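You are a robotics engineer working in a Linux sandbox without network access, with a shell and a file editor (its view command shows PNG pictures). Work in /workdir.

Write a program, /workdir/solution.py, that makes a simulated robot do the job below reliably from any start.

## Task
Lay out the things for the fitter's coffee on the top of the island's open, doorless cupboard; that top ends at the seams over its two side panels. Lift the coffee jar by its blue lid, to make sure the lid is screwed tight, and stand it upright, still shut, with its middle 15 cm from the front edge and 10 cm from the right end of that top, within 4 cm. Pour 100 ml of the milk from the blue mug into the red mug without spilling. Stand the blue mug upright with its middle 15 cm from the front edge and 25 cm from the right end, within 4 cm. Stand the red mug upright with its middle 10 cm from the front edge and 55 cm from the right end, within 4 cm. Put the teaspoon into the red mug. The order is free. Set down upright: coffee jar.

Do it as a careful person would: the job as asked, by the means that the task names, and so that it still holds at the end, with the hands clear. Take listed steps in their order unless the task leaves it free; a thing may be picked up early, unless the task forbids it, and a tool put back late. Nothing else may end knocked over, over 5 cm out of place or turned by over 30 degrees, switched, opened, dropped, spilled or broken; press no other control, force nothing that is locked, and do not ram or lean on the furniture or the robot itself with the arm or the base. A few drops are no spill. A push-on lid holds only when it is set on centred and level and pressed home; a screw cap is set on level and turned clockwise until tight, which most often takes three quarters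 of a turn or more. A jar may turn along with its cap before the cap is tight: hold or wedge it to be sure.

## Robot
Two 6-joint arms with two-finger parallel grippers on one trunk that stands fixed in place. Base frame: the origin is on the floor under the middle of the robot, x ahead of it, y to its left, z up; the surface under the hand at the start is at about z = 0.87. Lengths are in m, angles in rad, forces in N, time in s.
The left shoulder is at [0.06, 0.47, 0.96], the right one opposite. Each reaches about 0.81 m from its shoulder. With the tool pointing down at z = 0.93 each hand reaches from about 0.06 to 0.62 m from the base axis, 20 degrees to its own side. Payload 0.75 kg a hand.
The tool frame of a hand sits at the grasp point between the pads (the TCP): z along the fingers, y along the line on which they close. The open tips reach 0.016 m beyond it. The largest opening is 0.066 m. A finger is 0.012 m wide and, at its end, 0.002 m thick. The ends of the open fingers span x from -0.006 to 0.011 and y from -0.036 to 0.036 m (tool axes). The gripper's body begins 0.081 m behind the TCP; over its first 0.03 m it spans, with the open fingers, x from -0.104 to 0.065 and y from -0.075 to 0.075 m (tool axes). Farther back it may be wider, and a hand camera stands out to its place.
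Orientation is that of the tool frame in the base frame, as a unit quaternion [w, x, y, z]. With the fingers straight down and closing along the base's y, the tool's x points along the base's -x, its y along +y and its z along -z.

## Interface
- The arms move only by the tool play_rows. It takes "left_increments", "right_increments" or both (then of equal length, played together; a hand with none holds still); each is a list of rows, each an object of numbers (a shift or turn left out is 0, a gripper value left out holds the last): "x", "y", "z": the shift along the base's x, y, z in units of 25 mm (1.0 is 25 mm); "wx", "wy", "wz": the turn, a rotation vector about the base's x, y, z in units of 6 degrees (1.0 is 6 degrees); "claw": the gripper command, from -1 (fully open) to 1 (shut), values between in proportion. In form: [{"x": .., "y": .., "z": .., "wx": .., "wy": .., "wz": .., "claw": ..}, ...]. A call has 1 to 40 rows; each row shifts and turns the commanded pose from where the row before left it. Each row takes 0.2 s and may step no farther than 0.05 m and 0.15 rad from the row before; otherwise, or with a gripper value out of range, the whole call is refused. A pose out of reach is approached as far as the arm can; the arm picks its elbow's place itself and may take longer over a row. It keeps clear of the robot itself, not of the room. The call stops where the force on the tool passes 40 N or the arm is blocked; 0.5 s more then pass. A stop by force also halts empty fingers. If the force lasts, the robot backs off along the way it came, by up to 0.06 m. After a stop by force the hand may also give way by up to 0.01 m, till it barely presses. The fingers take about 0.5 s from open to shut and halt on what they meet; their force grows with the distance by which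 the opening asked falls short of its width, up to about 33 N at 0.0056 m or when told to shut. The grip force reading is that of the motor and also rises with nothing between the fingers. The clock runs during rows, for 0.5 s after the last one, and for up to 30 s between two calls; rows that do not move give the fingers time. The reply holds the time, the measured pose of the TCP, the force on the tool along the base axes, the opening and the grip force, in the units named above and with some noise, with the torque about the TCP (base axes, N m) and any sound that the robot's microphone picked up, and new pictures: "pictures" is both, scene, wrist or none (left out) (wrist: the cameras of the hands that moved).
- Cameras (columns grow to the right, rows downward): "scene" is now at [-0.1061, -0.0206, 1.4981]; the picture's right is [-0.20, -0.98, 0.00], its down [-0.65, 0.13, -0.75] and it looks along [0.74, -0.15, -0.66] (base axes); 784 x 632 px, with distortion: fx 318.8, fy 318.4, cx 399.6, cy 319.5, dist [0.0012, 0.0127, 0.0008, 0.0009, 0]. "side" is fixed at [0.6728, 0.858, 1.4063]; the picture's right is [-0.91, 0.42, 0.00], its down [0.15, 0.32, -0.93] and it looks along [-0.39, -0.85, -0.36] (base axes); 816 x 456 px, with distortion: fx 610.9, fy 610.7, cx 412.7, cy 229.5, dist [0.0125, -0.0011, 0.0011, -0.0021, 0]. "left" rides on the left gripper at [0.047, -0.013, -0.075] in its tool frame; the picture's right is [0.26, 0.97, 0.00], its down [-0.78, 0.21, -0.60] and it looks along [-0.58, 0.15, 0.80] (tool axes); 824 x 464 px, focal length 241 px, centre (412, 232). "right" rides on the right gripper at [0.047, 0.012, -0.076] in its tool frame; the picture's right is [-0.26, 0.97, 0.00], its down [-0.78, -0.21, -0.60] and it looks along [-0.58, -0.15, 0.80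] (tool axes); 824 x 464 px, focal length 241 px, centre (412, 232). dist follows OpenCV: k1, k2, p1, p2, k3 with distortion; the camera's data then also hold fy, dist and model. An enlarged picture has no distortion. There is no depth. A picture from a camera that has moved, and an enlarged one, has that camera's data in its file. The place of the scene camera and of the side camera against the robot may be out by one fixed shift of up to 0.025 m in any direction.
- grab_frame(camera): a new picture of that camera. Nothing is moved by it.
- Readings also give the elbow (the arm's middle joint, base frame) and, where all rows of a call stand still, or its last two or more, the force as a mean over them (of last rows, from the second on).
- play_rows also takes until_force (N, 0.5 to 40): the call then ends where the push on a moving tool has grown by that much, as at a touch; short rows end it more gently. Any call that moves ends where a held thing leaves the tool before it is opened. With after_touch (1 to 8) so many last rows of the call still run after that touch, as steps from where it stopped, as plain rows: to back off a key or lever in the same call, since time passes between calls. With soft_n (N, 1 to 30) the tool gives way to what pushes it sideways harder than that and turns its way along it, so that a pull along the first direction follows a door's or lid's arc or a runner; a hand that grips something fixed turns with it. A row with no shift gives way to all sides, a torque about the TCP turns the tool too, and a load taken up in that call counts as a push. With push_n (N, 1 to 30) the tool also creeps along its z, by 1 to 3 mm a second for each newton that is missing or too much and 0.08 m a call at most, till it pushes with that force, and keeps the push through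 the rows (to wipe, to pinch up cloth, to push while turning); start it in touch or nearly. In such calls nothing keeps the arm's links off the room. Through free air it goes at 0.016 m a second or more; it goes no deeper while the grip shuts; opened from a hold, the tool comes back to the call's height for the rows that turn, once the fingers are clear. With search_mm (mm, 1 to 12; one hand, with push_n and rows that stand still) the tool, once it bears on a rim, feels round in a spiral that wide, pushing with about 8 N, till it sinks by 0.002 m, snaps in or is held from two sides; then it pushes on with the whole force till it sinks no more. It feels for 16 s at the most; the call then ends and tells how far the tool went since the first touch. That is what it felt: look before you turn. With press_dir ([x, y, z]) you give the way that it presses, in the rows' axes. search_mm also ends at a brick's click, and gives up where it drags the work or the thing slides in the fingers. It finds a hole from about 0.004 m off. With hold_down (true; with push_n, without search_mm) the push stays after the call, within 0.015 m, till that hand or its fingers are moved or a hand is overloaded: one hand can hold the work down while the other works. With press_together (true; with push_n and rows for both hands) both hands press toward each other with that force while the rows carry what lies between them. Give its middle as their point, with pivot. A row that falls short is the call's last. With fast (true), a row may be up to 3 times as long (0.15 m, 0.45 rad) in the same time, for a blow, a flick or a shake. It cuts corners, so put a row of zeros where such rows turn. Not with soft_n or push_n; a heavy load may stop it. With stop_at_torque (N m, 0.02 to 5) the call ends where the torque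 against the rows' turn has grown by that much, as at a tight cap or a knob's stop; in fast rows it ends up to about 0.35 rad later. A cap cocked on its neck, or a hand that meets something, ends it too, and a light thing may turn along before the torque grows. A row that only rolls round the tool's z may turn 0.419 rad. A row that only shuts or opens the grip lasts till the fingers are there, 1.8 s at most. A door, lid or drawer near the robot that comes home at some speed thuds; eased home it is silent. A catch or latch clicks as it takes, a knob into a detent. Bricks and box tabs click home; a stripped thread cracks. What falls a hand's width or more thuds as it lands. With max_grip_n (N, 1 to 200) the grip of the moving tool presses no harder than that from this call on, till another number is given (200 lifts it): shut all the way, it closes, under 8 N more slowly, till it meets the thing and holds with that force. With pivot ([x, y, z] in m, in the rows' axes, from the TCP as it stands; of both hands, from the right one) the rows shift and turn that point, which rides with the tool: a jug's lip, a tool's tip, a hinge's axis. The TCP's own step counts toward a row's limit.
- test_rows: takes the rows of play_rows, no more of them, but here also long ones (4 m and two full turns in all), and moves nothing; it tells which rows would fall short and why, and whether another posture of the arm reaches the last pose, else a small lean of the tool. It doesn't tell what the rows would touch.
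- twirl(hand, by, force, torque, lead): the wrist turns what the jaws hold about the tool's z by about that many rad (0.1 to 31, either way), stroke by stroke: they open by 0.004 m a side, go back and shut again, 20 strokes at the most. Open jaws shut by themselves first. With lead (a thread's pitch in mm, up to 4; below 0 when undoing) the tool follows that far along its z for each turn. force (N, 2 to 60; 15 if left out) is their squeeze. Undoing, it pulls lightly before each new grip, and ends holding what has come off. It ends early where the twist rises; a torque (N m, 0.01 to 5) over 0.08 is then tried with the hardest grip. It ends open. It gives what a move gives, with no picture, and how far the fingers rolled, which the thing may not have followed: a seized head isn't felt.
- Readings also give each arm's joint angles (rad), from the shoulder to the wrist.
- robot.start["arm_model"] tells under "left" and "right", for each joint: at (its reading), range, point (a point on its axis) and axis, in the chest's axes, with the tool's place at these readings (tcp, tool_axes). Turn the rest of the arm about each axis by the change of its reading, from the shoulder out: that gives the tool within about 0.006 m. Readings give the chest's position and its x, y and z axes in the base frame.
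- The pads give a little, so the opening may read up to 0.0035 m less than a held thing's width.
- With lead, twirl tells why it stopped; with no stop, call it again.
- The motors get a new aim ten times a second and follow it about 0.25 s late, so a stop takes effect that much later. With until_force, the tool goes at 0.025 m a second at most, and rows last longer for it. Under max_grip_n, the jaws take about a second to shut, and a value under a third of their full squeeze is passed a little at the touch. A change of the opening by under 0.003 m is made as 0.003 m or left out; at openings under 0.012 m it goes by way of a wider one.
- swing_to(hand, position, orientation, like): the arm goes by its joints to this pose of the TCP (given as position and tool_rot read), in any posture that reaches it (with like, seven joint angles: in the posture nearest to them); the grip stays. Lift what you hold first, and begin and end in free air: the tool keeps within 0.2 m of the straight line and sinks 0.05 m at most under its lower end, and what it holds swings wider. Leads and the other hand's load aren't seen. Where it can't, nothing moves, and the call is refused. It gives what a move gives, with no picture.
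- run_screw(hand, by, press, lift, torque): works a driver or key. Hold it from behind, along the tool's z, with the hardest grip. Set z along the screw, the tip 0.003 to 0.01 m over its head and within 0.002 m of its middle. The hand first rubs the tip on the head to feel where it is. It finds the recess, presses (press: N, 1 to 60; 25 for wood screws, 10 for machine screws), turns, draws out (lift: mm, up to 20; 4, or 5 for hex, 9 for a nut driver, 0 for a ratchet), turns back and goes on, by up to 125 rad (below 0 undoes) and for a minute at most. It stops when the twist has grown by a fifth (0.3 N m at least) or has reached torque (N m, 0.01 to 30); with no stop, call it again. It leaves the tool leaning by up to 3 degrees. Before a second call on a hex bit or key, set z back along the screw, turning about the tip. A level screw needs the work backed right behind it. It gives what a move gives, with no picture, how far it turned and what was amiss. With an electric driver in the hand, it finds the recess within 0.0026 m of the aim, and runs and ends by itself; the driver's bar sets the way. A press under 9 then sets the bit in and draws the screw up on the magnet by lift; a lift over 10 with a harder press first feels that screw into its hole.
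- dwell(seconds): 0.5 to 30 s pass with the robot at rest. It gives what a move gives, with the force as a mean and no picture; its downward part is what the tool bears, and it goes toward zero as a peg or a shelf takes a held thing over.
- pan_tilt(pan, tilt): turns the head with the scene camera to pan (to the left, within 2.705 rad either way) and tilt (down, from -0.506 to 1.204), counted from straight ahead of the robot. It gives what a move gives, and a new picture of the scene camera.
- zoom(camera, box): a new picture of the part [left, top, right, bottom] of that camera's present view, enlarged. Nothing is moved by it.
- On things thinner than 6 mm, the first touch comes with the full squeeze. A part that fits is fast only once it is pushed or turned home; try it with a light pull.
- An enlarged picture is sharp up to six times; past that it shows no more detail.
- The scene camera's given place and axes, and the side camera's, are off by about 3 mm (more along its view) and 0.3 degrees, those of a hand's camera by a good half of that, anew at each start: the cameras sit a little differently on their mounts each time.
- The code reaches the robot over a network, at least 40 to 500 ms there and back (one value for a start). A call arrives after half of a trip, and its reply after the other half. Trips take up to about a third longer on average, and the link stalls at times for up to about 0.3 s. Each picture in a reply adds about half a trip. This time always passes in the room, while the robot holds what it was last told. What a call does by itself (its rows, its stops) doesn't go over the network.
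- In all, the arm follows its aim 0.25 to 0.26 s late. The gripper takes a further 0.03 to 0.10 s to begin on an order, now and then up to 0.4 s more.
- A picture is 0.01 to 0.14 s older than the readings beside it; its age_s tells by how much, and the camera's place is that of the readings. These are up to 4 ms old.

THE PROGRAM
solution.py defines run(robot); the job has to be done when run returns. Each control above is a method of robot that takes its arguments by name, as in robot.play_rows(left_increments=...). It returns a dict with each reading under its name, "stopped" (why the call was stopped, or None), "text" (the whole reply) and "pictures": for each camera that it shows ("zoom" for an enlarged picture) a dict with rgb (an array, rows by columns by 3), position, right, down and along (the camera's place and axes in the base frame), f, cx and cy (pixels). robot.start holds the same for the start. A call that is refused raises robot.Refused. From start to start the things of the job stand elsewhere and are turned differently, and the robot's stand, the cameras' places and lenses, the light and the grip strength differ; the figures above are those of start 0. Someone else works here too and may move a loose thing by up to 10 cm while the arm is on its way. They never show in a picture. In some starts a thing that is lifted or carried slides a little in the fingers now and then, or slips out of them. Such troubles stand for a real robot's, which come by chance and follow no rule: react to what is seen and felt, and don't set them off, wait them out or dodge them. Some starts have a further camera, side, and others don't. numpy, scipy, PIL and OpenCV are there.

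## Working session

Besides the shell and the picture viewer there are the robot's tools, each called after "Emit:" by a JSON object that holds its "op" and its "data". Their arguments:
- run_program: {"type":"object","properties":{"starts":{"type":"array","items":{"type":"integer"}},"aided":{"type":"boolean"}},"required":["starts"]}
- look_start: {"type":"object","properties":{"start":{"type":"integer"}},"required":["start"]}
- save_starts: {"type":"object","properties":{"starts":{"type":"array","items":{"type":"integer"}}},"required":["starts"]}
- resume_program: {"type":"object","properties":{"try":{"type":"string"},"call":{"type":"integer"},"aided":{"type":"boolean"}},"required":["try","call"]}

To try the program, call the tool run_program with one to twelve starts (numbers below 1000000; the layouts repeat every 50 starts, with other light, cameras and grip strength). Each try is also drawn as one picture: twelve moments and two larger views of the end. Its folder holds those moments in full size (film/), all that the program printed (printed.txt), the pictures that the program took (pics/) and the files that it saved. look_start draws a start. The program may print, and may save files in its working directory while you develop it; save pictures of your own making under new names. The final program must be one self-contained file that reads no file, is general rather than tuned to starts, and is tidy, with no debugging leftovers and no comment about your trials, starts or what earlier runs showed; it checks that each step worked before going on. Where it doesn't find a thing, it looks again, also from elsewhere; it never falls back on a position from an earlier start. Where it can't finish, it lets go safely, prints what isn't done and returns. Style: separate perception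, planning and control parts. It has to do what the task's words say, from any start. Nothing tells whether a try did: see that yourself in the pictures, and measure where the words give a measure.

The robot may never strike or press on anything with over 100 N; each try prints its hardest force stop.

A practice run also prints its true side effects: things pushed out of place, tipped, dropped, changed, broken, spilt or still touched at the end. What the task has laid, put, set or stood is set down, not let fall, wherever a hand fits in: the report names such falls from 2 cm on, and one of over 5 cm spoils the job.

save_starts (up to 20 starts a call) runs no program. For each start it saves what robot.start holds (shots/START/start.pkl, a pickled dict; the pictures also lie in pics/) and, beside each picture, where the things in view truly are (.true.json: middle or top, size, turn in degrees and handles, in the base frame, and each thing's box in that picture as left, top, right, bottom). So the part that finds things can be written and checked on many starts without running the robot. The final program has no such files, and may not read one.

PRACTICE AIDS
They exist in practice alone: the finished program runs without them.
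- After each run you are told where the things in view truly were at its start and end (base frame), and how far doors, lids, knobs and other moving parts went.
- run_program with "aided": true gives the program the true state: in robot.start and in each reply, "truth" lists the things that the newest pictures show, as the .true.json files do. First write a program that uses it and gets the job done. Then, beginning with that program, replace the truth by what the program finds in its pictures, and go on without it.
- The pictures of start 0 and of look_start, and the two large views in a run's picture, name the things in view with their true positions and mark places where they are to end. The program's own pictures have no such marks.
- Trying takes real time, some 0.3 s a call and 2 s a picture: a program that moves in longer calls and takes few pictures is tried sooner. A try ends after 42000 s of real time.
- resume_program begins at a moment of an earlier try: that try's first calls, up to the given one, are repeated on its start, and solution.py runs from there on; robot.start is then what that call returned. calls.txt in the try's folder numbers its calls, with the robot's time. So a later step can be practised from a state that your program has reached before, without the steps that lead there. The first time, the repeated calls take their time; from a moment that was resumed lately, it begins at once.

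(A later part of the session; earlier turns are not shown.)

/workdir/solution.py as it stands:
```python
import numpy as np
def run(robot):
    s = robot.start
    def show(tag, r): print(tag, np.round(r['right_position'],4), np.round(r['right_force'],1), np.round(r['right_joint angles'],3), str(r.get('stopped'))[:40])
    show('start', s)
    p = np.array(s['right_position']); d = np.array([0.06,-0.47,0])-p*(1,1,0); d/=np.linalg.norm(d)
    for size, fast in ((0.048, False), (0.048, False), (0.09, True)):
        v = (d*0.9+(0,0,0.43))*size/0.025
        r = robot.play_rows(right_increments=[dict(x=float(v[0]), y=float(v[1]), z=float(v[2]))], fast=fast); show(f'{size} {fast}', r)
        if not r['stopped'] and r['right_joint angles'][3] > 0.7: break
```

```bash
cd /workdir; ls; wc -l dev/src/*.py; cat mk.sh; cat dev/src/a_head.py
```

```text
__pycache__
dev
log.txt
m0.png
m1.png
mk.sh
pics
runs
shots
solution.py
start0
tab.py
v.png
v2.png
   226 dev/src/a_head.py
   462 dev/src/b_see.py
   569 dev/src/c_plan.py
   162 dev/src/d_arm.py
   496 dev/src/e_job.py
   114 dev/src/z_debug.py
     1 dev/src/z_rec.py
    10 dev/src/z_spill.py
    18 dev/src/z_spill2.py
  2058 total
#!/bin/bash
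cd /workdir/dev/src; cat a_head.py b_see.py c_plan.py d_arm.py e_job.py "$@" > /workdir/solution.py; python3 -m py_compile /workdir/solution.py; wc -l /workdir/solution.py
"""Lay out the fitter's coffee: jar, two mugs, 100 ml of milk and a teaspoon.

The program looks at the top, plans the next open step, carries it out and looks again,
until a last look shows everything in its place.

Lengths are in m, angles in rad, volumes in ml. A pose is a 4 x 4 matrix in the base frame.
A thing's pose has its origin in the middle of its foot, z up its axis and x toward a mug's
handle or the spoon's bowl.
"""
import functools
import itertools
from dataclasses import dataclass, field, replace

import cv2
import numpy as np
from scipy import ndimage, optimize, spatial
from scipy.spatial.transform import Rotation

# ======================================================================================
# Geometry
# ======================================================================================

X, Y, Z = np.eye(3)
deg = np.radians


def unit(v):
    v = np.asarray(v, float)
    return v / np.linalg.norm(v, axis=-1, keepdims=True)


def norm(v):
    return np.linalg.norm(v, axis=-1)


def wrap(angle):
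    return (angle + np.pi) % (2 * np.pi) - np.pi


def xyz(x, y, z):
    return np.stack(np.broadcast_arrays(x, y, z), -1).astype(float)


def spin(vector):
    """Rotation matrices of rotation vectors."""
    vector = np.asarray(vector, float)
    return Rotation.from_rotvec(vector.reshape(-1, 3)).as_matrix().reshape(vector.shape + (3,))


def about(axis, angle):
    return spin(np.multiply.outer(angle, axis))


def pose(position=(0, 0, 0), axes=np.eye(3)):
    position, axes = np.asarray(position, float), np.asarray(axes, float)
    matrix = np.zeros(np.broadcast_shapes(position.shape[:-1], axes.shape[:-2]) + (4, 4))
    matrix[..., :3, :3], matrix[..., :3, 3], matrix[..., 3, 3] = axes, position, 1
    return matrix


def place(p):
    return p[..., :3, 3]


def axes_of(p):
    return p[..., :3, :3]


def heading(p):
    return np.arctan2(p[..., 1, 0], p[..., 0, 0])


def tilt_of(p):
    return np.arccos(np.clip(p[..., 2, 2], -1, 1))


def shifted(p, by):
    return pose(place(p) + by, axes_of(p))


def turned(p, rotation, centre):
    return pose(centre + (rotation @ (place(p) - centre)[..., None])[..., 0], rotation @ axes_of(p))


def carried(p, points):
    """Points given in the frame of p, in the frame that p is given in."""
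    return np.asarray(points, float) @ np.swapaxes(axes_of(p), -1, -2) + (
        place(p) if p.ndim == 2 else place(p)[..., None, :])


def turn_between(a, b):
    return Rotation.from_matrix(axes_of(b) @ np.swapaxes(axes_of(a), -1, -2)).as_rotvec()


def swing(a, b):
    """The shortest rotation that takes direction a to direction b."""
    normal = np.cross(a, b)
    return spin(normal / (norm(normal) + 1e-12) * np.arctan2(norm(normal), np.dot(a, b)))


def line(a, b, step=0.02, turn=0.1):
    """Evenly spaced poses from a (left out) to b."""
    shift, rotation = place(b) - place(a), turn_between(a, b)
    count = max(1, int(np.ceil(max(norm(shift) / step, norm(rotation) / turn))))
    share = np.arange(1, count + 1)[:, None] / count
    return pose(place(a) + share * shift, spin(share * rotation) @ axes_of(a))


def circle(radius, height, angles=np.linspace(0, 2 * np.pi, 96, endpoint=False)):
    return xyz(radius * np.cos(angles), radius * np.sin(angles), height)


def grid(xs, ys, z=0.0):
    return xyz(np.asarray(xs)[:, None], np.asarray(ys)[None, :], z)


# ======================================================================================
# The job and its things
# ======================================================================================

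TABLE = 0.87
TOP_DEPTH, TOP_WIDTH, PANEL = 0.28, 0.65, 0.018
JAR, BLUE, RED, SPOON = "coffee jar", "blue mug", "red mug", "teaspoon"
STANDING = "teaspoon in the red mug"  # its pose is that of the mug, with x toward the spoon's handle
MUGS = (BLUE, RED)
GOALS = {JAR: (0.15, 0.10), BLUE: (0.15, 0.25), RED: (0.10, 0.55)}  # from front edge, right end
MILK = 100.0

MUG_HEIGHT, MUG_RADIUS, MUG_WALL = 0.0955, 0.0398, 0.0038
MUG_FLOOR = 0.006
LID_FOOT, LID_TOP = 0.140, 0.166
HANDLE = np.array([[0.048, 0, 0.078], [0.057, 0, 0.078], [0.066, 0, 0.071], [0.071, 0, 0.058],
                   [0.067, 0, 0.043], [0.058, 0, 0.033], [0.048, 0, 0.028]])
# Along the spoon: distance from its middle, half width, height.
SPOON_LINES = np.array([[-0.070, 0.0020, 0.003], [-0.066, 0.0044, 0.003], [-0.045, 0.0044, 0.007],
                        [-0.015, 0.0031, 0.012], [0.005, 0.0021, 0.012], [0.021, 0.0021, 0.009],
                        [0.027, 0.0085, 0.008], [0.035, 0.0130, 0.008], [0.045, 0.0145, 0.008],
                        [0.055, 0.0128, 0.008], [0.064, 0.0085, 0.008], [0.070, 0.0025, 0.008]])


def rounded(radius, height, size, start, end):
    return [(radius + size * np.cos(a), height + size * np.sin(a))
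            for a in deg(np.linspace(start, end, 4))]


@dataclass(frozen=True)
class Kind:
    """What is known of a thing before it is seen."""
    mass: float
    posts: list             # upright cylinders that contain it: x, radius, height
    colour: str = None      # of the round part by which it is found
    profile: list = None    # of that part: radius, height
    lip: tuple = None       # the ring where the colour ends at a mug's mouth


MUG_PROFILE = (rounded(0.0326, 0.0052, 0.0052, -90, 0)
               + rounded(MUG_RADIUS - 0.002, MUG_HEIGHT - 0.002, 0.002, 0, 90))
MUG_POSTS = [(0, 0.040, MUG_HEIGHT), (0.048, 0.012, 0.086), (0.066, 0.012, 0.084)]
KINDS = {
    JAR: Kind(0.45, [(0, 0.040, 0.135), (0, 0.033, LID_TOP)], "blue",
              [(0.0327, LID_FOOT)] + rounded(0.0297, LID_TOP - 0.0024, 0.0024, 0, 90)),
    BLUE: Kind(0.42, MUG_POSTS, "blue", MUG_PROFILE, (0.0382, 0.0951)),
    RED: Kind(0.32, MUG_POSTS, "red", MUG_PROFILE, (0.0362, 0.0945)),
    SPOON: Kind(0.03, [(x, 0.007, 0.012) for x in (-0.063, -0.042, -0.021, 0, 0.02)]
                + [(0.037, 0.015, 0.012), (0.055, 0.015, 0.012)]),
    STANDING: Kind(0.03, [(0.032, 0.015, 0.125), (0.048, 0.015, 0.138)]),
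}


def middle_of(name):
    """A thing's middle in its own frame; a mug's is drawn a little toward its handle."""
    return 0.0095 * X * (name in MUGS)


def bore(height):
    """A mug's inner radius at that height."""
    return MUG_RADIUS - MUG_WALL - 0.021 * (MUG_HEIGHT - height)


def mug_holds(level, tilt=0.0):
    """The milk in a tilted mug whose surface meets the low side of the wall at that height."""
    heights = np.linspace(MUG_FLOOR, level, 200)
    radius = bore(heights)
    dry = np.clip((bore(level) - (level - heights) / max(np.tan(tilt), 1e-6)) / radius, -1, 1)
    areas = radius ** 2 * (np.arccos(dry) - dry * np.sqrt(1 - dry ** 2))
    return 1e6 * areas.mean() * max(level - MUG_FLOOR, 0)


def brim_tilt(volume):
    """The tilt at which that much milk just reaches the lip."""
    tilts = deg(np.arange(90, 0, -1.0))
    return np.interp(volume, [mug_holds(MUG_HEIGHT, t) for t in tilts], tilts)


@dataclass
class World:
    """The top (origin at its front right corner, x to the back, y to the left) and the things."""
    top: np.ndarray
    things: dict = field(default_factory=dict)

    def goal(self, name):
        return carried(self.top, GOALS[name] + (0,))

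    def miss(self, name):
        return norm((carried(self.things[name], middle_of(name)) - self.goal(name))[:2])

    def on_top(self, points):
        return carried(np.linalg.inv(self.top), points)

    def without(self, *names):
        names += (STANDING,) * (RED in names)
        return World(self.top, {n: p for n, p in self.things.items() if n not in names})


class Trouble(Exception):
    """A step did not work out; it may be tried again after a new look."""


class Slip(Trouble):
    """The held thing slid in the fingers or out of them."""


class Halt(Trouble):
    """The robot ended a move early."""
```

```bash
cd /workdir; cat dev/src/c_plan.py
```

```text
# ======================================================================================
# Planning
# ======================================================================================

UPPER_ARM, FOREARM, HAND = np.array([0.06, 0, 0.3]), 0.3, 0.2
TOOL_AT_REST = np.array([[0, 0, 1], [0, 1, 0], [-1, 0, 0.0]])
DOWN = np.diag([-1.0, 1, -1])
FINGERTIP = np.array([0.0032, 0, 0.016])
# Joints: turn, shoulder, elbow, roll, pitch, twist. The least pitch keeps the wrist bent.
JOINT_LOW = np.array([-2.0, -1.7, 0.0, -2.6, 0.28, -2.98])
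JOINT_HIGH = np.array([2.0, 1.2, 2.95, 2.6, 2.15, 2.98])
OPENING = {JAR: 0.066, BLUE: 0.033, RED: 0.033, SPOON: 0.033}
LIFT = 0.02
PINCH_DEPTH = 0.04  # of the fingertips under a mug's rim; the milk stands lower


@dataclass(frozen=True)
class Margins:
    stretch: float  # the farthest that the wrist may be from the shoulder
    gap: float      # the least room round the hand and what it holds
    joint: float


ROOMY, TIGHT = Margins(0.580, 0.014, 0.08), Margins(0.594, 0.006, 0.0)


class Limb:
    """An arm's kinematics, and how its readings differ from what the scene camera sees."""

    def __init__(self, side):
        self.side = side
        self.shoulder = np.array([0.06, 0.47 if side == "left" else -0.47, 0.96])
        self.rest = pose(self.shoulder * (1, 1.08, 1) + (0.21, 0, 0.20), DOWN)
        self.offset, self.slant = np.zeros(3), np.eye(3)
        self.usual_offset, self.sighted = np.zeros(3), False  # with the hand empty; whether that was seen
        self.failures = []  # the names and grips with which it has had trouble

    def as_read(self, true):
        return pose(place(true) + self.offset, self.slant @ axes_of(true))

    def as_true(self, read):
        return pose(place(read) - self.offset, self.slant.T @ axes_of(read))

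    def learn(self, read, true):
        self.offset, self.slant = place(read) - place(true), axes_of(read) @ axes_of(true).T

    def distance(self, points):
        return norm((points + self.offset - self.shoulder)[..., :2])

    def forward(self, q):
        """The elbow's place and the tool's pose, as read."""
        q = np.moveaxis(q, -1, 0)
        upper = about(Z, q[0]) @ about(Y, q[1])
        fore = upper @ about(Y, q[2] - np.pi / 2)
        hand = fore @ about(X, q[3]) @ about(Y, q[4]) @ about(X, q[5])
        elbow = self.shoulder + upper @ UPPER_ARM
        return elbow, pose(elbow + FOREARM * fore[..., 0] + HAND * hand[..., 0], hand @ TOOL_AT_REST)

    def inverse(self, read):
        """The joint angles, and the wrist's distance from the shoulder."""
        wrist = place(read) - HAND * read[..., :3, 2] - self.shoulder
        upper, crank, stretch = norm(UPPER_ARM), np.arctan2(UPPER_ARM[0], UPPER_ARM[2]), norm(wrist)
        bend = np.arccos(np.clip((stretch ** 2 - upper ** 2 - FOREARM ** 2) / (2 * upper * FOREARM), -1, 1))
        turn = np.arctan2(wrist[..., 1], wrist[..., 0])
        shoulder = (np.arctan2(norm(wrist[..., :2]), wrist[..., 2]) - crank
                    - np.arctan2(FOREARM * np.sin(bend), upper + FOREARM * np.cos(bend)))
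        fore = about(Z, turn) @ about(Y, shoulder + bend + crank - np.pi / 2)
        m = np.swapaxes(fore, -1, -2) @ axes_of(read) @ TOOL_AT_REST.T
        return np.stack([turn, shoulder, bend + crank, np.arctan2(m[..., 1, 0], -m[..., 2, 0]),
                         np.arccos(np.clip(m[..., 0, 0], -1, 1)),
                         np.arctan2(m[..., 0, 1], m[..., 0, 2])], -1), stretch

    def joints(self, tools):
        return self.inverse(self.as_read(tools))[0]

    def strain(self, tools, margins):
        """0 for an easy pose, more near the arm's limits, infinite beyond them."""
        q, stretch = self.inverse(self.as_read(tools))
        room = np.minimum(q - JOINT_LOW, JOINT_HIGH - q).min(-1)
        cost = np.maximum(stretch - 0.555, 0) / 0.03 + np.maximum(0.25 - room, 0) / 0.25
        return np.where((stretch <= margins.stretch) & (room >= margins.joint), cost, np.inf)

    def leaned_into_reach(self, tool):
        outward = place(tool) - self.shoulder
        leaned = turned(tool, about(unit(np.cross(outward, Z)), deg(np.arange(0, 46, 2.0))), place(tool))
        return leaned[np.argmin(10 * np.minimum(self.strain(leaned, ROOMY), 9) + 2.0 * np.arange(len(leaned)))]

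    def overlooking(self, point, back, height):
        """The tool above a point and short of it, with its camera turned toward it."""
        outward = unit((point - self.shoulder) * (1, 1, 0))
        axes = about(Z, np.arctan2(outward[1], outward[0])) @ DOWN
        return self.leaned_into_reach(pose(point + height * Z - back * outward, axes))

    def joint_path(self, start, end):
        first, last = self.joints(start), self.joints(end)
        count = int(max(abs(last - first).max() / 0.1, norm(place(end) - place(start)) / 0.02)) + 1
        return self.as_true(self.forward(np.linspace(first, last, count + 1)[1:])[1])


# ---- Room ----------------------------------------------------------------------------
# Whatever moves is a set of balls (x, y, z, radius), whatever stands a set of posts.

def balls(points, radius):
    points = np.reshape(points, (-1, 3))
    return np.c_[points, np.full(len(points), radius)]


def finger_balls(opening):
    return np.array([[x, side * (opening / 2 + out), z, radius] for side in (-1, 1) for x, out, z, radius in (
        (0.003, 0.001, 0.010, 0.006), (0, 0.008, -0.015, 0.016), (0, 0.012, -0.04, 0.021), (0, 0.012, -0.065, 0.024))])


def thing_balls(name):
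    if name == SPOON:
        return np.array([[x, 0, 0.007, radius] for x, radius, _ in KINDS[SPOON].posts])
    around = deg(np.arange(0, 360, 22.5))
    rings = [circle(0.036, h, around) for h in (0.004, 0.05, 0.091)] + [circle(0.018, 0.004, around[::2])]
    return np.vstack([balls(rings[:3], 0.004), balls(rings[3], 0.004)] + [balls(HANDLE, 0.007)] * (name in MUGS))


HAND_BALLS = np.vstack([balls(grid((-0.092, -0.045, 0.005, 0.053), (-0.063, -0.02, 0.02, 0.063), -0.093), 0.012),
                        balls(grid((-0.084, 0.045), (-0.03, 0.03), -0.135), 0.02),
                        [[0.047, 0, -0.08, 0.026], [0, 0, -0.15, 0.055], [0, 0, -HAND, 0.055]]])


def placed_balls(poses, local):
    centres = carried(poses, local[:, :3])
    return np.concatenate([centres, np.broadcast_to(local[:, 3:], centres.shape[:-1] + (1,))], -1)


def gap_to_things(spheres, things):
    gap = np.full(spheres.shape[:-2], 1.0)
    for name, p in things.items():
        for x, radius, height in KINDS[name].posts:
            beside = norm(spheres[..., :2] - carried(p, x * X)[:2]) - radius
            above = spheres[..., 2] - TABLE - height
            outside = np.hypot(np.maximum(beside, 0), np.maximum(above, 0))
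            gap = np.minimum(gap, (outside + np.minimum(np.maximum(beside, above), 0) - spheres[..., 3]).min(-1))
    return gap


def gap_to_clutter(spheres, world):
    """The fitter's tools lie behind the top and on the worktop to its left."""
    x, y, z = np.moveaxis(world.on_top(spheres[..., :3]), -1, 0)
    behind = np.maximum(TOP_DEPTH + 0.035 - x, z - 0.06)
    to_the_left = np.maximum(np.maximum(0.2 - x, TOP_WIDTH + 0.09 - y), z - 0.09)
    return (np.minimum(behind, to_the_left) - spheres[..., 3]).min(-1)


@dataclass
class Hand:
    """A hand that holds the named thing, is about to take it or has just let go of it, or is free."""
    limb: Limb
    name: str = None
    grip: np.ndarray = None  # the tool's pose in the thing's frame
    holding: bool = False

    def thing_at(self, tools):
        return tools @ np.linalg.inv(self.grip)

    def parts(self, tools):
        """The balls of the arm and the hand's body, and those of the fingers and their load."""
        elbow = self.limb.forward(self.limb.joints(tools))[0] - self.limb.offset
        wrist = place(tools) - HAND * tools[..., :3, 2]
        forearm = np.stack([wrist + share * (elbow - wrist) for share in (0.2, 0.4, 0.6, 0.8)], -2)
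        forearm = np.concatenate([forearm, np.full(forearm.shape[:-1] + (1,), 0.045)], -1)
        opening = 0.01 if self.holding and self.name != JAR else OPENING.get(self.name, 0.066)
        front = [placed_balls(tools, finger_balls(opening))]
        if self.holding:
            front.append(placed_balls(self.thing_at(tools), thing_balls(self.name)))
        return np.concatenate([placed_balls(tools, HAND_BALLS), forearm], -2), np.concatenate(front, -2)

    def gap(self, tools, world):
        body, front = self.parts(tools)
        others = world.without(self.name).things
        return np.min([gap_to_things(body, others if self.holding else world.things),
                       gap_to_things(front, others), (body[..., 2] - body[..., 3] - TABLE).min(-1),
                       gap_to_clutter(body, world), gap_to_clutter(front, world)], 0)

    def room_along(self, path, world, margins):
        """The gaps along a path that is in reach and clear, else None; it may keep the gap that it starts with."""
        if not np.isfinite(self.limb.strain(path[1:], margins)).all():
            return None
        if abs(np.diff(self.limb.joints(path), axis=0)).max() > 0.6:
            return None
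        gaps = self.gap(path, world)
        return gaps if gaps.min() >= min(margins.gap, gaps[0] - 0.001) else None

    def can_follow(self, path, world, margins):
        return self.room_along(path, world, margins) is not None

    def sweeps(self, path):
        return np.concatenate(self.parts(path), -2).reshape(-1, 4)


def travel_path(limb, start, end, rise, drop):
    """Straight up from the start, across by the joints, and straight down to the end."""
    high_start, high_end = (limb.leaned_into_reach(shifted(p, by * Z)) if by else p
                            for p, by in ((start, rise), (end, drop)))
    return np.concatenate([start[None], line(start, high_start), limb.joint_path(high_start, high_end),
                           line(high_end, end)])


def low_tilt(hand, path):
    """How far a held mug is tilted while it is near the top; infinite if a load tips or sinks on the way."""
    if not hand.holding:
        return 0.0
    things = hand.thing_at(path)
    lowest = carried(things, thing_balls(hand.name)[:, :3])[..., 2].min(1)
    tilts = tilt_of(things) * (hand.name != SPOON)
    if tilts.max() > max(deg(30), tilts[[0, -1]].max() + deg(3)) or lowest.min() < lowest[[0, -1]].min() - 0.005:
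        return np.inf
    return np.max(tilts * (lowest < TABLE + 0.065))


def plan_travel(hand, start, end, world, margins):
    """The lowest way that is level and gives things a wide berth, else the one that comes nearest to that."""
    best, least, berth = None, np.inf, 0.022 if hand.holding else 0.04
    for rise, drop in sorted(itertools.product((0, 0.03, 0.06, 0.1, 0.14), repeat=2), key=sum):
        path = travel_path(hand.limb, start, end, rise, drop)
        lack = 0.04 * low_tilt(hand, path)
        gaps = hand.room_along(path, world, margins) if lack < least else None
        if gaps is not None:
            wanted = np.minimum(*(gaps[k] + 0.25 * norm(place(path) - place(path[k])) for k in (0, -1)))
            lack = max(lack, (np.minimum(wanted, berth) - gaps).max())
            if lack < least - 0.003:
                best, least = path, lack
            if least < 0.005:
                break
    return best


# ---- Grips ---------------------------------------------------------------------------

def tool_with_tips_at(point, closing, lean):
    """The tool closing along that level direction, leaned about it from straight down."""
    along = about(closing, lean) @ -Z
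    axes = np.c_[np.cross(closing, along), closing, along]
    return pose(point - axes @ FINGERTIP, axes)


@functools.lru_cache(None)
def grips_of(name, for_pouring):
    """Tool poses in the thing's frame, and what each costs."""
    grips = []
    if name == JAR:
        for azimuth, lean in itertools.product(range(0, 360, 15), (9, 20, 32)):
            tips = (LID_FOOT + 0.006) * Z + 0.003 * np.sin(deg(lean)) * about(Z, deg(azimuth)) @ X
            grips.append((tool_with_tips_at(tips, about(Z, deg(azimuth)) @ Y, -deg(lean)), (lean / 25) ** 2))
    elif name == SPOON:
        for lean in range(-45, 46, 15):
            grips.append((tool_with_tips_at(np.array([-0.05, 0, 0.001]), Y, deg(lean)), (lean / 30) ** 2))
    else:
        # The fingers pinch the wall, well away from the handle; so is the lip across from them.
        azimuths = range(60, 121, 15) if for_pouring else range(60, 181, 15)
        leans = (0, -10, 10) if for_pouring else (0, -10, 10, -20, 20, -28, 28, -35, 35)
        for azimuth, sense, side, lean in itertools.product(azimuths, (1, -1), (1, -1), leans):
            outward = about(Z, deg(sense * azimuth)) @ X
            depth = PINCH_DEPTH - 0.0003 * abs(lean)
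            along = about(side * outward, deg(lean)) @ -Z
            tips = (MUG_RADIUS - MUG_WALL / 2 - 0.0004) * outward + MUG_HEIGHT * Z + depth * along * (0.6, 0.6, 1)
            grips.append((tool_with_tips_at(tips, side * outward, deg(lean)),
                          abs(lean) / 12 + 0.3 * (azimuth > 120) + 0.3 * (azimuth < 75)))
    return np.array([g for g, _ in grips]), np.array([c for _, c in grips])


def backed_off(name, tools, more=0.0):
    """Where the fingers are just clear of the thing, or that much farther off."""
    if name == JAR:
        return shifted(tools, (0.035 + more) * Z)
    return shifted(tools, -((0.04 if name == SPOON else PINCH_DEPTH + 0.013) + more) * tools[..., :3, 2])


def hover_pose(hand, tool):
    """Where the hand's camera has a good view of the thing."""
    return hand.limb.leaned_into_reach(backed_off(hand.name, tool, 0.05 if hand.name == SPOON else 0.033))


def stop_cost(hand, tools, world, margins):
    """What it costs to take or leave a thing with the tool at these poses."""
    stages = (tools, backed_off(hand.name, tools), shifted(tools, LIFT * Z))
    cost = np.max([hand.limb.strain(stage, margins) for stage in stages], 0)
    able = np.isfinite(cost)
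    if able.any():
        gap = np.min([replace(hand, holding=False).gap(stage[able], world) for stage in stages[:2]], 0)
        cost[able] += np.where(gap < margins.gap, np.inf, np.maximum(0.035 - gap, 0) / 0.02)
    return cost


def picks(limb, name, world, for_pouring):
    """The ways to take a thing, cheapest first."""
    grips, costs = grips_of(name, for_pouring)
    costs = costs + stop_cost(Hand(limb, name), world.things[name] @ grips, world, ROOMY)
    for failed, grip in limb.failures:
        costs += 1.5 * (failed == name) * (norm(turn_between(grips, grip)) < deg(14 if name == SPOON else 35))
    if name == RED and STANDING in world.things:
        pinches = place(np.linalg.inv(world.things[STANDING]) @ world.things[RED] @ grips)
        costs[abs(np.arctan2(pinches[:, 1], pinches[:, 0])) < deg(75)] = np.inf
    return [(costs[i], Hand(limb, name, grips[i], True)) for i in np.argsort(costs) if np.isfinite(costs[i])]


def plan_approach(hand, world, margins):
    """From rest to the hovering pose, if the way on to the thing is clear too."""
    tool = world.things[hand.name] @ hand.grip
    hover = hover_pose(hand, tool)
    if not replace(hand, holding=False).can_follow(line(hover, backed_off(hand.name, tool), 0.01), world, TIGHT):
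        return None
    return plan_travel(Hand(hand.limb), hand.limb.as_true(hand.limb.rest), hover, world, margins)


# ---- Errands: what a hand is to do with the thing that it has taken ---------------------
# options(hand, start, world, margins) gives ways to end with their costs; path(...) the way to one.

@dataclass
class Put:
    """Set the thing down at one of these poses."""
    ends: np.ndarray
    costs: np.ndarray

    def suits(self, limb, world):
        return np.any(limb.distance(place(self.ends)) < 0.70)

    def options(self, hand, start, world, margins):
        near = hand.limb.distance(place(self.ends)) < 0.72
        ends, costs = self.ends[near], self.costs[near]
        costs = costs + hand.limb.strain(backed_off(hand.name, ends @ hand.grip), margins)
        costs += 0.25 * abs(hand.limb.joints(ends @ hand.grip)[:, 5] - hand.limb.joints(start)[5])
        best = np.argsort(costs)[:150]
        best = best[np.isfinite(costs[best])]
        if not len(best):
            return []
        return zip(costs[best] + stop_cost(hand, ends[best] @ hand.grip, world.without(hand.name), margins), ends[best])

    @staticmethod
    def path(hand, start, end, world, margins):
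        """Low over the top and round the other things, or down from a height."""
        thing, last = hand.thing_at(start), shifted(end, LIFT * Z)
        if place(thing)[2] > TABLE + 0.05:
            return plan_travel(hand, start, last @ hand.grip, world, margins)
        change = hand.limb.joints(last @ hand.grip) - hand.limb.joints(start)
        turn = change[0] - change[5] + wrap(heading(end) - heading(thing) - change[0] + change[5])
        vias = carried(world.top, grid(np.arange(0.02, 0.26, 0.045), np.arange(0.05, 0.64, 0.07), LIFT).reshape(-1, 3))
        detours = norm(vias - place(thing)) + norm(vias - place(last))
        routes = [(place(thing) + place(last)) / 2] + list(vias[np.argsort(detours)[:24]])
        for via, raised in itertools.product(routes, (0, 0.016)):
            corners = np.array([place(thing), via * (1, 1, 0) + place(last) * Z, place(last)]) + raised * Z
            reached = np.r_[0, np.cumsum(norm(np.diff(corners, axis=0)) + 1e-6)]
            share = np.linspace(0, 1, int(max(reached[-1] / 0.014, abs(turn) / 0.11)) + 3)
            points = np.transpose([np.interp(share * reached[-1], reached, c) for c in corners.T])
            things = np.concatenate([pose(points, about(Z, heading(thing) + share * turn)), last[None]])
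            path = np.concatenate([start[None], things @ hand.grip])
            if hand.can_follow(path, world, margins):
                return path
        return None

    @staticmethod
    def finish(hand, end, world):
        return (end @ hand.grip)[None]


def pour_poses(hand, red, direction, tilts):
    """Tool poses that tip the held mug that way, its lip just past the middle of the red one."""
    inset, toward = 0.046, about(Z, direction) @ X
    across = -unit(hand.grip[:3, 1] * np.sign(hand.grip[:3, 1] @ (place(hand.grip) * (1, 1, 0))) * (1, 1, 0))
    axes = about(np.cross(Z, toward), tilts) @ about(Z, direction - np.arctan2(across[1], across[0]))
    lips = (place(red) + (inset - MUG_RADIUS) * toward
            + np.multiply.outer(MUG_HEIGHT + 0.012 + inset / np.tan(tilts), Z))
    return pose(lips - axes @ (MUG_RADIUS * across + MUG_HEIGHT * Z), axes) @ hand.grip


@dataclass
class Pour:
    """Tip the held mug over the red one; an end is the direction of the tipping."""
    ready_tilt: float

    @staticmethod
    def suits(limb, world):
        return limb.side == "left"

    def options(self, hand, start, world, margins):
        for direction in deg(np.arange(20, 111, 10.0)):
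            tools = self.finish(hand, direction, world)
            if replace(hand, holding=True).can_follow(tools, world.without(RED), margins):
                cost = hand.limb.strain(tools, margins).max() + abs(direction - deg(70)) / deg(25)
                yield cost + 0.25 * abs(hand.limb.joints(tools[0])[5] - hand.limb.joints(start)[5]), direction

    def waiting_pose(self, hand, direction, world):
        return shifted(pour_poses(hand, world.things[RED], direction, self.ready_tilt), 0.015 * Z)

    def path(self, hand, start, direction, world, margins):
        return plan_travel(hand, start, self.waiting_pose(hand, direction, world), world, margins)

    def finish(self, hand, direction, world):
        return pour_poses(hand, world.things[RED], direction, np.linspace(self.ready_tilt, deg(82), 12))


DIP_HEIGHTS = (0.13, 0.004)


def dip_pose(red, azimuth, slope, height):
    """The spoon, bowl down, with its tip that high over the mug's floor and its handle toward that azimuth."""
    axes = about(Z, azimuth + np.pi) @ about(Y, slope)
    aside = min(0.02, 0.05 / np.tan(slope)) * np.interp(height, (0, MUG_HEIGHT), (1, 0.3))
    tip = place(red) + (MUG_FLOOR + height) * Z - aside * about(Z, azimuth) @ X
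    return pose(tip - axes @ (0.07, 0, 0.008), axes)


@dataclass
class Dip:
    """Stand the held spoon in the red mug; an end is an azimuth of its handle and its slope."""

    @staticmethod
    def suits(limb, world):
        return limb.distance(place(world.things[RED])) < 0.78

    def options(self, hand, start, world, margins):
        red = world.things[RED]
        ends = list(itertools.product(deg(np.arange(0, 360, 15.0)), deg([60, 67, 74, 81])))
        tools = np.array([[dip_pose(red, *end, h) @ hand.grip for h in DIP_HEIGHTS] for end in ends])
        costs = hand.limb.strain(tools, margins).max(1) + abs(np.array(ends)[:, 1] - deg(74)) / deg(15)
        costs += 0.25 * abs(hand.limb.joints(tools[:, 0]) - hand.limb.joints(start))[:, 3:].sum(1)
        gaps = replace(hand, holding=False).gap(tools[:, 1], world.without(SPOON))
        return zip(np.where(gaps > margins.gap - 0.004, costs + np.maximum(0.03 - gaps, 0) / 0.02, np.inf), ends)

    @staticmethod
    def path(hand, start, end, world, margins):
        return plan_travel(hand, start, dip_pose(world.things[RED], *end, DIP_HEIGHTS[0]) @ hand.grip, world, margins)

    @staticmethod
    def finish(hand, end, world):
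        return np.array([dip_pose(world.things[RED], *end, h) for h in np.linspace(*DIP_HEIGHTS, 18)]) @ hand.grip


@dataclass
class Plan:
    hand: Hand
    errand: object
    end: object
    carry: np.ndarray
    approach: np.ndarray = None


def plan_errand(starts, errand, world, margins):
    """The cheapest clear way to do the errand; starts are costs, hands and the tool's poses."""
    options = [(cost + more, hand, start, end) for cost, hand, start in starts
               for more, end in errand.options(hand, start, world, margins) if np.isfinite(more)]
    failures = {}
    for _, hand, start, end in sorted(options, key=lambda option: option[0]):
        if failures.get(id(hand), 0) >= (4 if len(starts) > 1 else 40) or sum(failures.values()) >= 40:
            continue
        path = errand.path(hand, start, end, world, margins)
        if path is not None:
            return Plan(hand, errand, end, path)
        failures[id(hand)] = failures.get(id(hand), 0) + 1
    return None


def plan_take(limbs, name, errand, world):
    """Take a thing and do the errand with it."""
    starts = [(cost, hand, shifted(world.things[name], LIFT * Z) @ hand.grip)
              for limb in limbs if errand.suits(limb, world)
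              for cost, hand in picks(limb, name, world, isinstance(errand, Pour))[:30]]
    for _ in range(4):
        plan = plan_errand(starts, errand, world, ROOMY)
        if plan is None:
            break
        plan.approach = plan_approach(plan.hand, world, ROOMY)
        if plan.approach is not None:
            return plan
        starts = [start for start in starts if start[1] is not plan.hand]
    return None


def room_needed(plan, world):
    """The balls that a plan sweeps."""
    hand = plan.hand
    grasp = world.things[hand.name] @ hand.grip
    carry = plan.carry[:1] if hand.name == SPOON else plan.carry  # the spoon can go over the rest
    swept = np.vstack([replace(hand, holding=False).sweeps(np.array([plan.approach[-1], grasp])),
                       hand.sweeps(carry), hand.sweeps(plan.errand.finish(hand, plan.end, world))])
    return swept[swept[:, 2] - swept[:, 3] < TABLE + LID_TOP]


# ---- Where to put things ---------------------------------------------------------------

def put_among(name, ends, costs, world, keep_clear=None):
    """A Put with those ends at which the thing stands on the top, clear of the others."""
    spheres = placed_balls(ends, thing_balls(name))
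    gap = np.minimum(gap_to_things(spheres, world.without(name).things), gap_to_clutter(spheres, world))
    for x, radius, height in KINDS[name].posts:
        feet = carried(ends, [x * X])[:, 0]
        if keep_clear is not None:
            low = keep_clear[keep_clear[:, 2] - keep_clear[:, 3] < TABLE + height + ROOMY.gap]
            low = np.unique(np.round(low[:, [0, 1, 3]] / 0.005), axis=0) * 0.005
            for size in np.unique(low[:, 2]):
                distance = spatial.cKDTree(low[low[:, 2] == size, :2]).query(feet[:, :2])[0]
                gap = np.minimum(gap, distance - size - radius - 0.006)
        if name == SPOON or x == 0:
            edge = np.minimum(world.on_top(feet), (TOP_DEPTH, TOP_WIDTH, 1) - world.on_top(feet))[:, :2].min(1)
            gap = np.minimum(gap, edge - radius + 0.004)
    free = gap > ROOMY.gap + 0.002
    return Put(ends[free], (costs + np.maximum(0.035 - gap, 0) / 0.02)[free])


def put_at_goal(name, world):
    around = deg(np.arange(0, 360, 45.0))
    offsets = np.vstack([np.zeros(3), circle(0.006, 0, around), circle(0.012, 0, around)])
    yaws = deg(np.arange(0, 360, 15.0))
    ends = pose((world.goal(name) + offsets)[:, None], about(Z, yaws)) @ pose(-middle_of(name))
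    # The red mug's handle is least in the way when it points left and a little to the front.
    costs = norm(offsets)[:, None] / 0.005 + (name == RED) * 0.5 * (1 - np.cos(yaws - deg(120)))
    return put_among(name, ends.reshape(-1, 4, 4), costs.ravel(), world)


def put_anywhere(name, world, near, taker, within=np.inf, keep_clear=None):
    """Any free spot: one close by, clear of the goals and in easy reach of the limb that takes it next."""
    spots = carried(world.top, grid(np.arange(0.055, 0.23, 0.017), np.arange(0.05, 0.61, 0.02)).reshape(-1, 3))
    spots = spots[taker.distance(spots) < within]
    costs = norm((spots - near)[:, :2]) / 0.15 + np.maximum(taker.distance(spots) - 0.51, 0) / 0.025
    for other in GOALS:
        costs += 1.5 * (other != name) * (norm(spots - world.goal(other)) < 0.10)
    ends = pose(spots[:, None], about(Z, deg(np.arange(0, 360, 20.0))))
    # The spoon is easiest to take and to hang with its bowl away from the shoulder.
    outward = (ends[..., :2, 0] * unit((spots - taker.shoulder)[:, None, :2])).sum(-1)
    costs = costs[:, None] + (name == SPOON) * 2 * (1 - outward)
    return put_among(name, ends.reshape(-1, 4, 4), costs.ravel(), world, keep_clear)


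def plan_step(limbs, name, errand_in, world, fixed=()):
    """The errand if it can be done now, else the first of a few moves after which it can."""
    def direct(w):
        return plan_take(limbs, name, errand_in(w), w)

    def hand_over(w, taker):
        return plan_take(limbs, name, put_anywhere(name, w, place(w.things[name]), taker, within=0.62), w)

    def helpful_moves(w):
        others = sorted(w.without(name, STANDING, *fixed).things, key=lambda n: n in GOALS and w.miss(n) < 0.03)
        takers = sorted(limbs, key=lambda limb: limb.distance(w.goal(name if name in GOALS and not fixed else RED)))
        moves = [direct] + [lambda v, taker=taker: hand_over(v, taker) for taker in takers[:1 + (name == SPOON)]]
        for count in range(len(others) + 1):
            for move, blockers in itertools.product(moves, itertools.combinations(others, count)):
                wanted = (blockers or move is not direct) and move(w.without(*blockers))
                if wanted:
                    yield plan_making_room(limbs, blockers, room_needed(wanted, w), w) if blockers else wanted

    plan, tried, queue = direct(world), 0, [(None, world)]
    while plan is None and queue and tried < 30:
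        first, before = queue.pop(0)
        for move in itertools.islice(filter(None, helpful_moves(before)), 3):
            after = World(before.top, {**before.without(move.hand.name).things, move.hand.name: move.end})
            if direct(after):
                return first or move
            queue.append((first or move, after))
            tried += 1
    return plan


def plan_making_room(limbs, blockers, room, world):
    for name in blockers:
        if gap_to_things(room, {name: world.things[name]}) < ROOMY.gap + 0.002:
            at = place(world.things[name])
            nearest = min(limbs, key=lambda limb: limb.distance(at))
            plan = plan_take(limbs, name, put_anywhere(name, world, at, nearest, keep_clear=room), world)
            if plan:
                return plan
    return None
```

```bash
cd /workdir; cat dev/src/d_arm.py
```

```text
# ======================================================================================
# Control
# ======================================================================================

SHIFT_UNIT, TURN_UNIT = 0.025, deg(6)
GRIP_WIDTHS = {JAR: (0.059, 0.0655), BLUE: (0.0015, 0.016), RED: (0.0015, 0.016), SPOON: (0.0015, 0.012)}
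JOINT_STIFFNESS = np.array([43, 265, 227, 78, 37, 10.4])


class Arm:
    """Moves one arm, allowing for its soft joints and their friction, and works its camera."""

    def __init__(self, robot, side):
        self.robot, self.side, self.limb = robot, side, Limb(side)
        self.hand = Hand(self.limb)
        self.note(robot.start)
        self.command = self.q - np.mean(self.slack(self.q), 0)
        view = View(robot.start["pictures"][side])
        self.mount = find_mount(view, np.linalg.inv(self.read) @ view.camera)

    def note(self, reply):
        w, x, y, z = reply[self.side + "_tool_rot"]
        self.read = pose(reply[self.side + "_position"], Rotation.from_quat([x, y, z, w]).as_matrix())
        self.q = self.limb.inverse(self.read)[0]
        self.width, self.force = reply[self.side + "_grip_width"], reply[self.side + "_force"]

    @property
    def tool(self):
        return self.limb.as_true(self.read)

    @property
    def load(self):
        return self.hand.thing_at(self.tool)

    def grips(self):
        """Whether the fingers stand as wide as the thing that they should hold."""
        least, most = GRIP_WIDTHS[self.hand.name]
        return least < self.width < most

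    def slack(self, q):
        """The least and the most by which each joint comes to rest beyond its command."""
        tools = self.limb.forward(np.vstack([q, q + 1e-4 * np.eye(6)]))[1]
        weight = 9.8 * KINDS[self.hand.name].mass if self.hand.holding else 0
        sag = weight * (tools[0, 2, 3] - tools[1:, 2, 3]) / 1e-4 / JOINT_STIFFNESS
        reach = norm((place(tools[0]) - HAND * tools[0, :3, 2] - self.limb.shoulder)[:2])
        return (np.array([-3, -1, -3, -3, -3, -3]) * 1e-3 + np.minimum(1.6 * sag, 0.3 * sag),
                np.array([3, 80 * reach, 16, 3, 3, 3]) * 1e-3 + np.maximum(1.6 * sag, 0.3 * sag))

    def play(self, rows):
        for first in range(0, len(rows), 40):
            try:
                reply = self.robot.play_rows(**{self.side + "_increments": rows[first:first + 40]})
            except self.robot.Refused as refusal:
                reply = {**self.robot.dwell(seconds=0.5), "stopped": refusal}
            self.note(reply)
            if reply["stopped"]:
                self.command = self.q - np.mean(self.slack(self.q), 0)
                if self.hand.holding and not self.grips():
                    raise Slip(f"the {self.hand.name} slipped out of the fingers")
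                raise Halt(f"the {self.side} arm stopped: {reply['stopped']}")

    def send(self, commands, opening=None):
        """Play joint commands, the first of which is the present one."""
        corners, rows = self.limb.forward(np.array(commands))[1], []
        for start, end in zip(corners, corners[1:]):
            stages = np.concatenate([start[None], line(start, end, 0.048, 0.145)])
            steps = np.c_[np.diff(place(stages), axis=0) / SHIFT_UNIT, turn_between(stages[:-1], stages[1:]) / TURN_UNIT]
            rows += [dict(zip(("x", "y", "z", "wx", "wy", "wz"), map(float, step))) for step in steps]
        if opening is not None:
            rows[0]["claw"] = 1 - opening / 0.033
        self.command = commands[-1]
        self.play(rows)

    def follow(self, path, opening=None):
        """Each joint's command leads by its slack on the side toward which it moves."""
        low, high = self.slack(self.q)
        beyond = np.clip(self.q - self.command, low, high)
        commands, share, passed = [self.q - beyond], (beyond - low) / (high - low), self.q
        for q in self.limb.joints(path):
            moves = abs(q - passed) > 0.001
            share, passed = np.where(moves, q < passed, share), np.where(moves, q, passed)
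            low, high = self.slack(q)
            commands.append(q - low - share * (high - low))
        self.send(commands, opening)

    def move(self, target, step=0.01, within=None, opening=None):
        """Go straight to a pose, and make up for what is missed till the tool is that near along its axes."""
        self.follow(line(self.tool, target, step, 0.08), opening)
        for _ in range(0 if within is None else 4):
            before = place(self.tool)
            if norm((before - place(target)) @ axes_of(target) / within) < 1:
                break
            self.follow(target[None])
            if norm(place(self.tool) - place(target)) > 0.007 and norm(place(self.tool) - before) < 0.002:
                raise Trouble(f"the {self.side} hand is held up")

    def touch_down(self, expected):
        """Lower the tool till it stays behind its command; it should touch that far down."""
        start, height, way = self.limb.forward(self.command)[1], place(self.read)[2], 0.0
        for stage in (max(expected, 0) + 0.001,) + (0.003,) * 8:
            stages = line(shifted(start, -way * Z), shifted(start, -(way + stage) * Z), 0.003)
            self.send([self.command, *self.limb.inverse(stages)[0]])
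            way += stage
            if way - (height - place(self.read)[2]) > (0.002 if self.force[2] > 25 else 0.005):
                self.relax()
                return
        raise Trouble("nothing was felt under the hand")

    def relax(self):
        """Take the push off the tool, so that it doesn't jump when the fingers move."""
        self.send([self.command, self.q - np.mean(self.slack(self.q), 0)])

    def set_fingers(self, opening):
        self.play([{"claw": 1 - opening / 0.033}, {}, {}])

    def look(self, points):
        """An enlarged picture from the hand's camera of these points."""
        whole = View(self.robot.start["pictures"][self.side])
        whole.camera = self.tool @ self.mount
        view = View(self.robot.zoom(camera=self.side, box=whole.box(points))["pictures"]["zoom"])
        view.camera = whole.camera
        finger = FINGER + (self.width / 2 - 0.0331) * Y
        for side in (1, -1):
            view.hide(carried(self.tool, finger * (1, side, 1)), 0.001 * view.scale(place(self.tool)))
        return view

    def hide_in(self, view):
        """Mark what the arm and its load cover in a picture from the head."""
        elbow = self.limb.forward(self.q)[0] - self.limb.offset
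        wrist = place(self.tool) - HAND * self.tool[:3, 2]
        for *centre, radius in np.vstack([replace(self.hand, holding=False).sweeps(self.tool[None]),
                                          balls(np.linspace(elbow, self.limb.shoulder, 6), 0.055),
                                          balls(np.linspace(elbow, (elbow + wrist) / 2, 4), 0.062)]):
            if (centre - place(view.camera)) @ view.camera[:3, 2] > 0.05:
                pixel = tuple(int(v) for v in view.project(centre))
                cv2.circle(view.hidden, pixel, int((radius + 0.008) * view.scale(centre)), 1, -1)
        if self.hand.holding:
            view.hide(around(self.hand.name, self.load, 0.01))

    def correct(self, seen, known):
        """What the hand found at the first pose truly is at the second."""
        self.limb.learn(self.read, known @ np.linalg.inv(seen) @ self.tool)


class Head:
    """Works the scene camera."""

    def __init__(self, robot):
        self.robot, self.too_high, self.whole = robot, 0.0, None

    def aim(self, pan, tilt):
        self.whole = self.view_of(self.robot.pan_tilt(pan=pan, tilt=tilt)["pictures"]["scene"])

    def look(self, points):
        return self.view_of(self.robot.zoom(camera="scene", box=self.whole.box(points))["pictures"]["zoom"])

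    def view_of(self, picture):
        view = View(picture)
        view.camera = shifted(view.camera, -self.too_high * Z)
        return view
```

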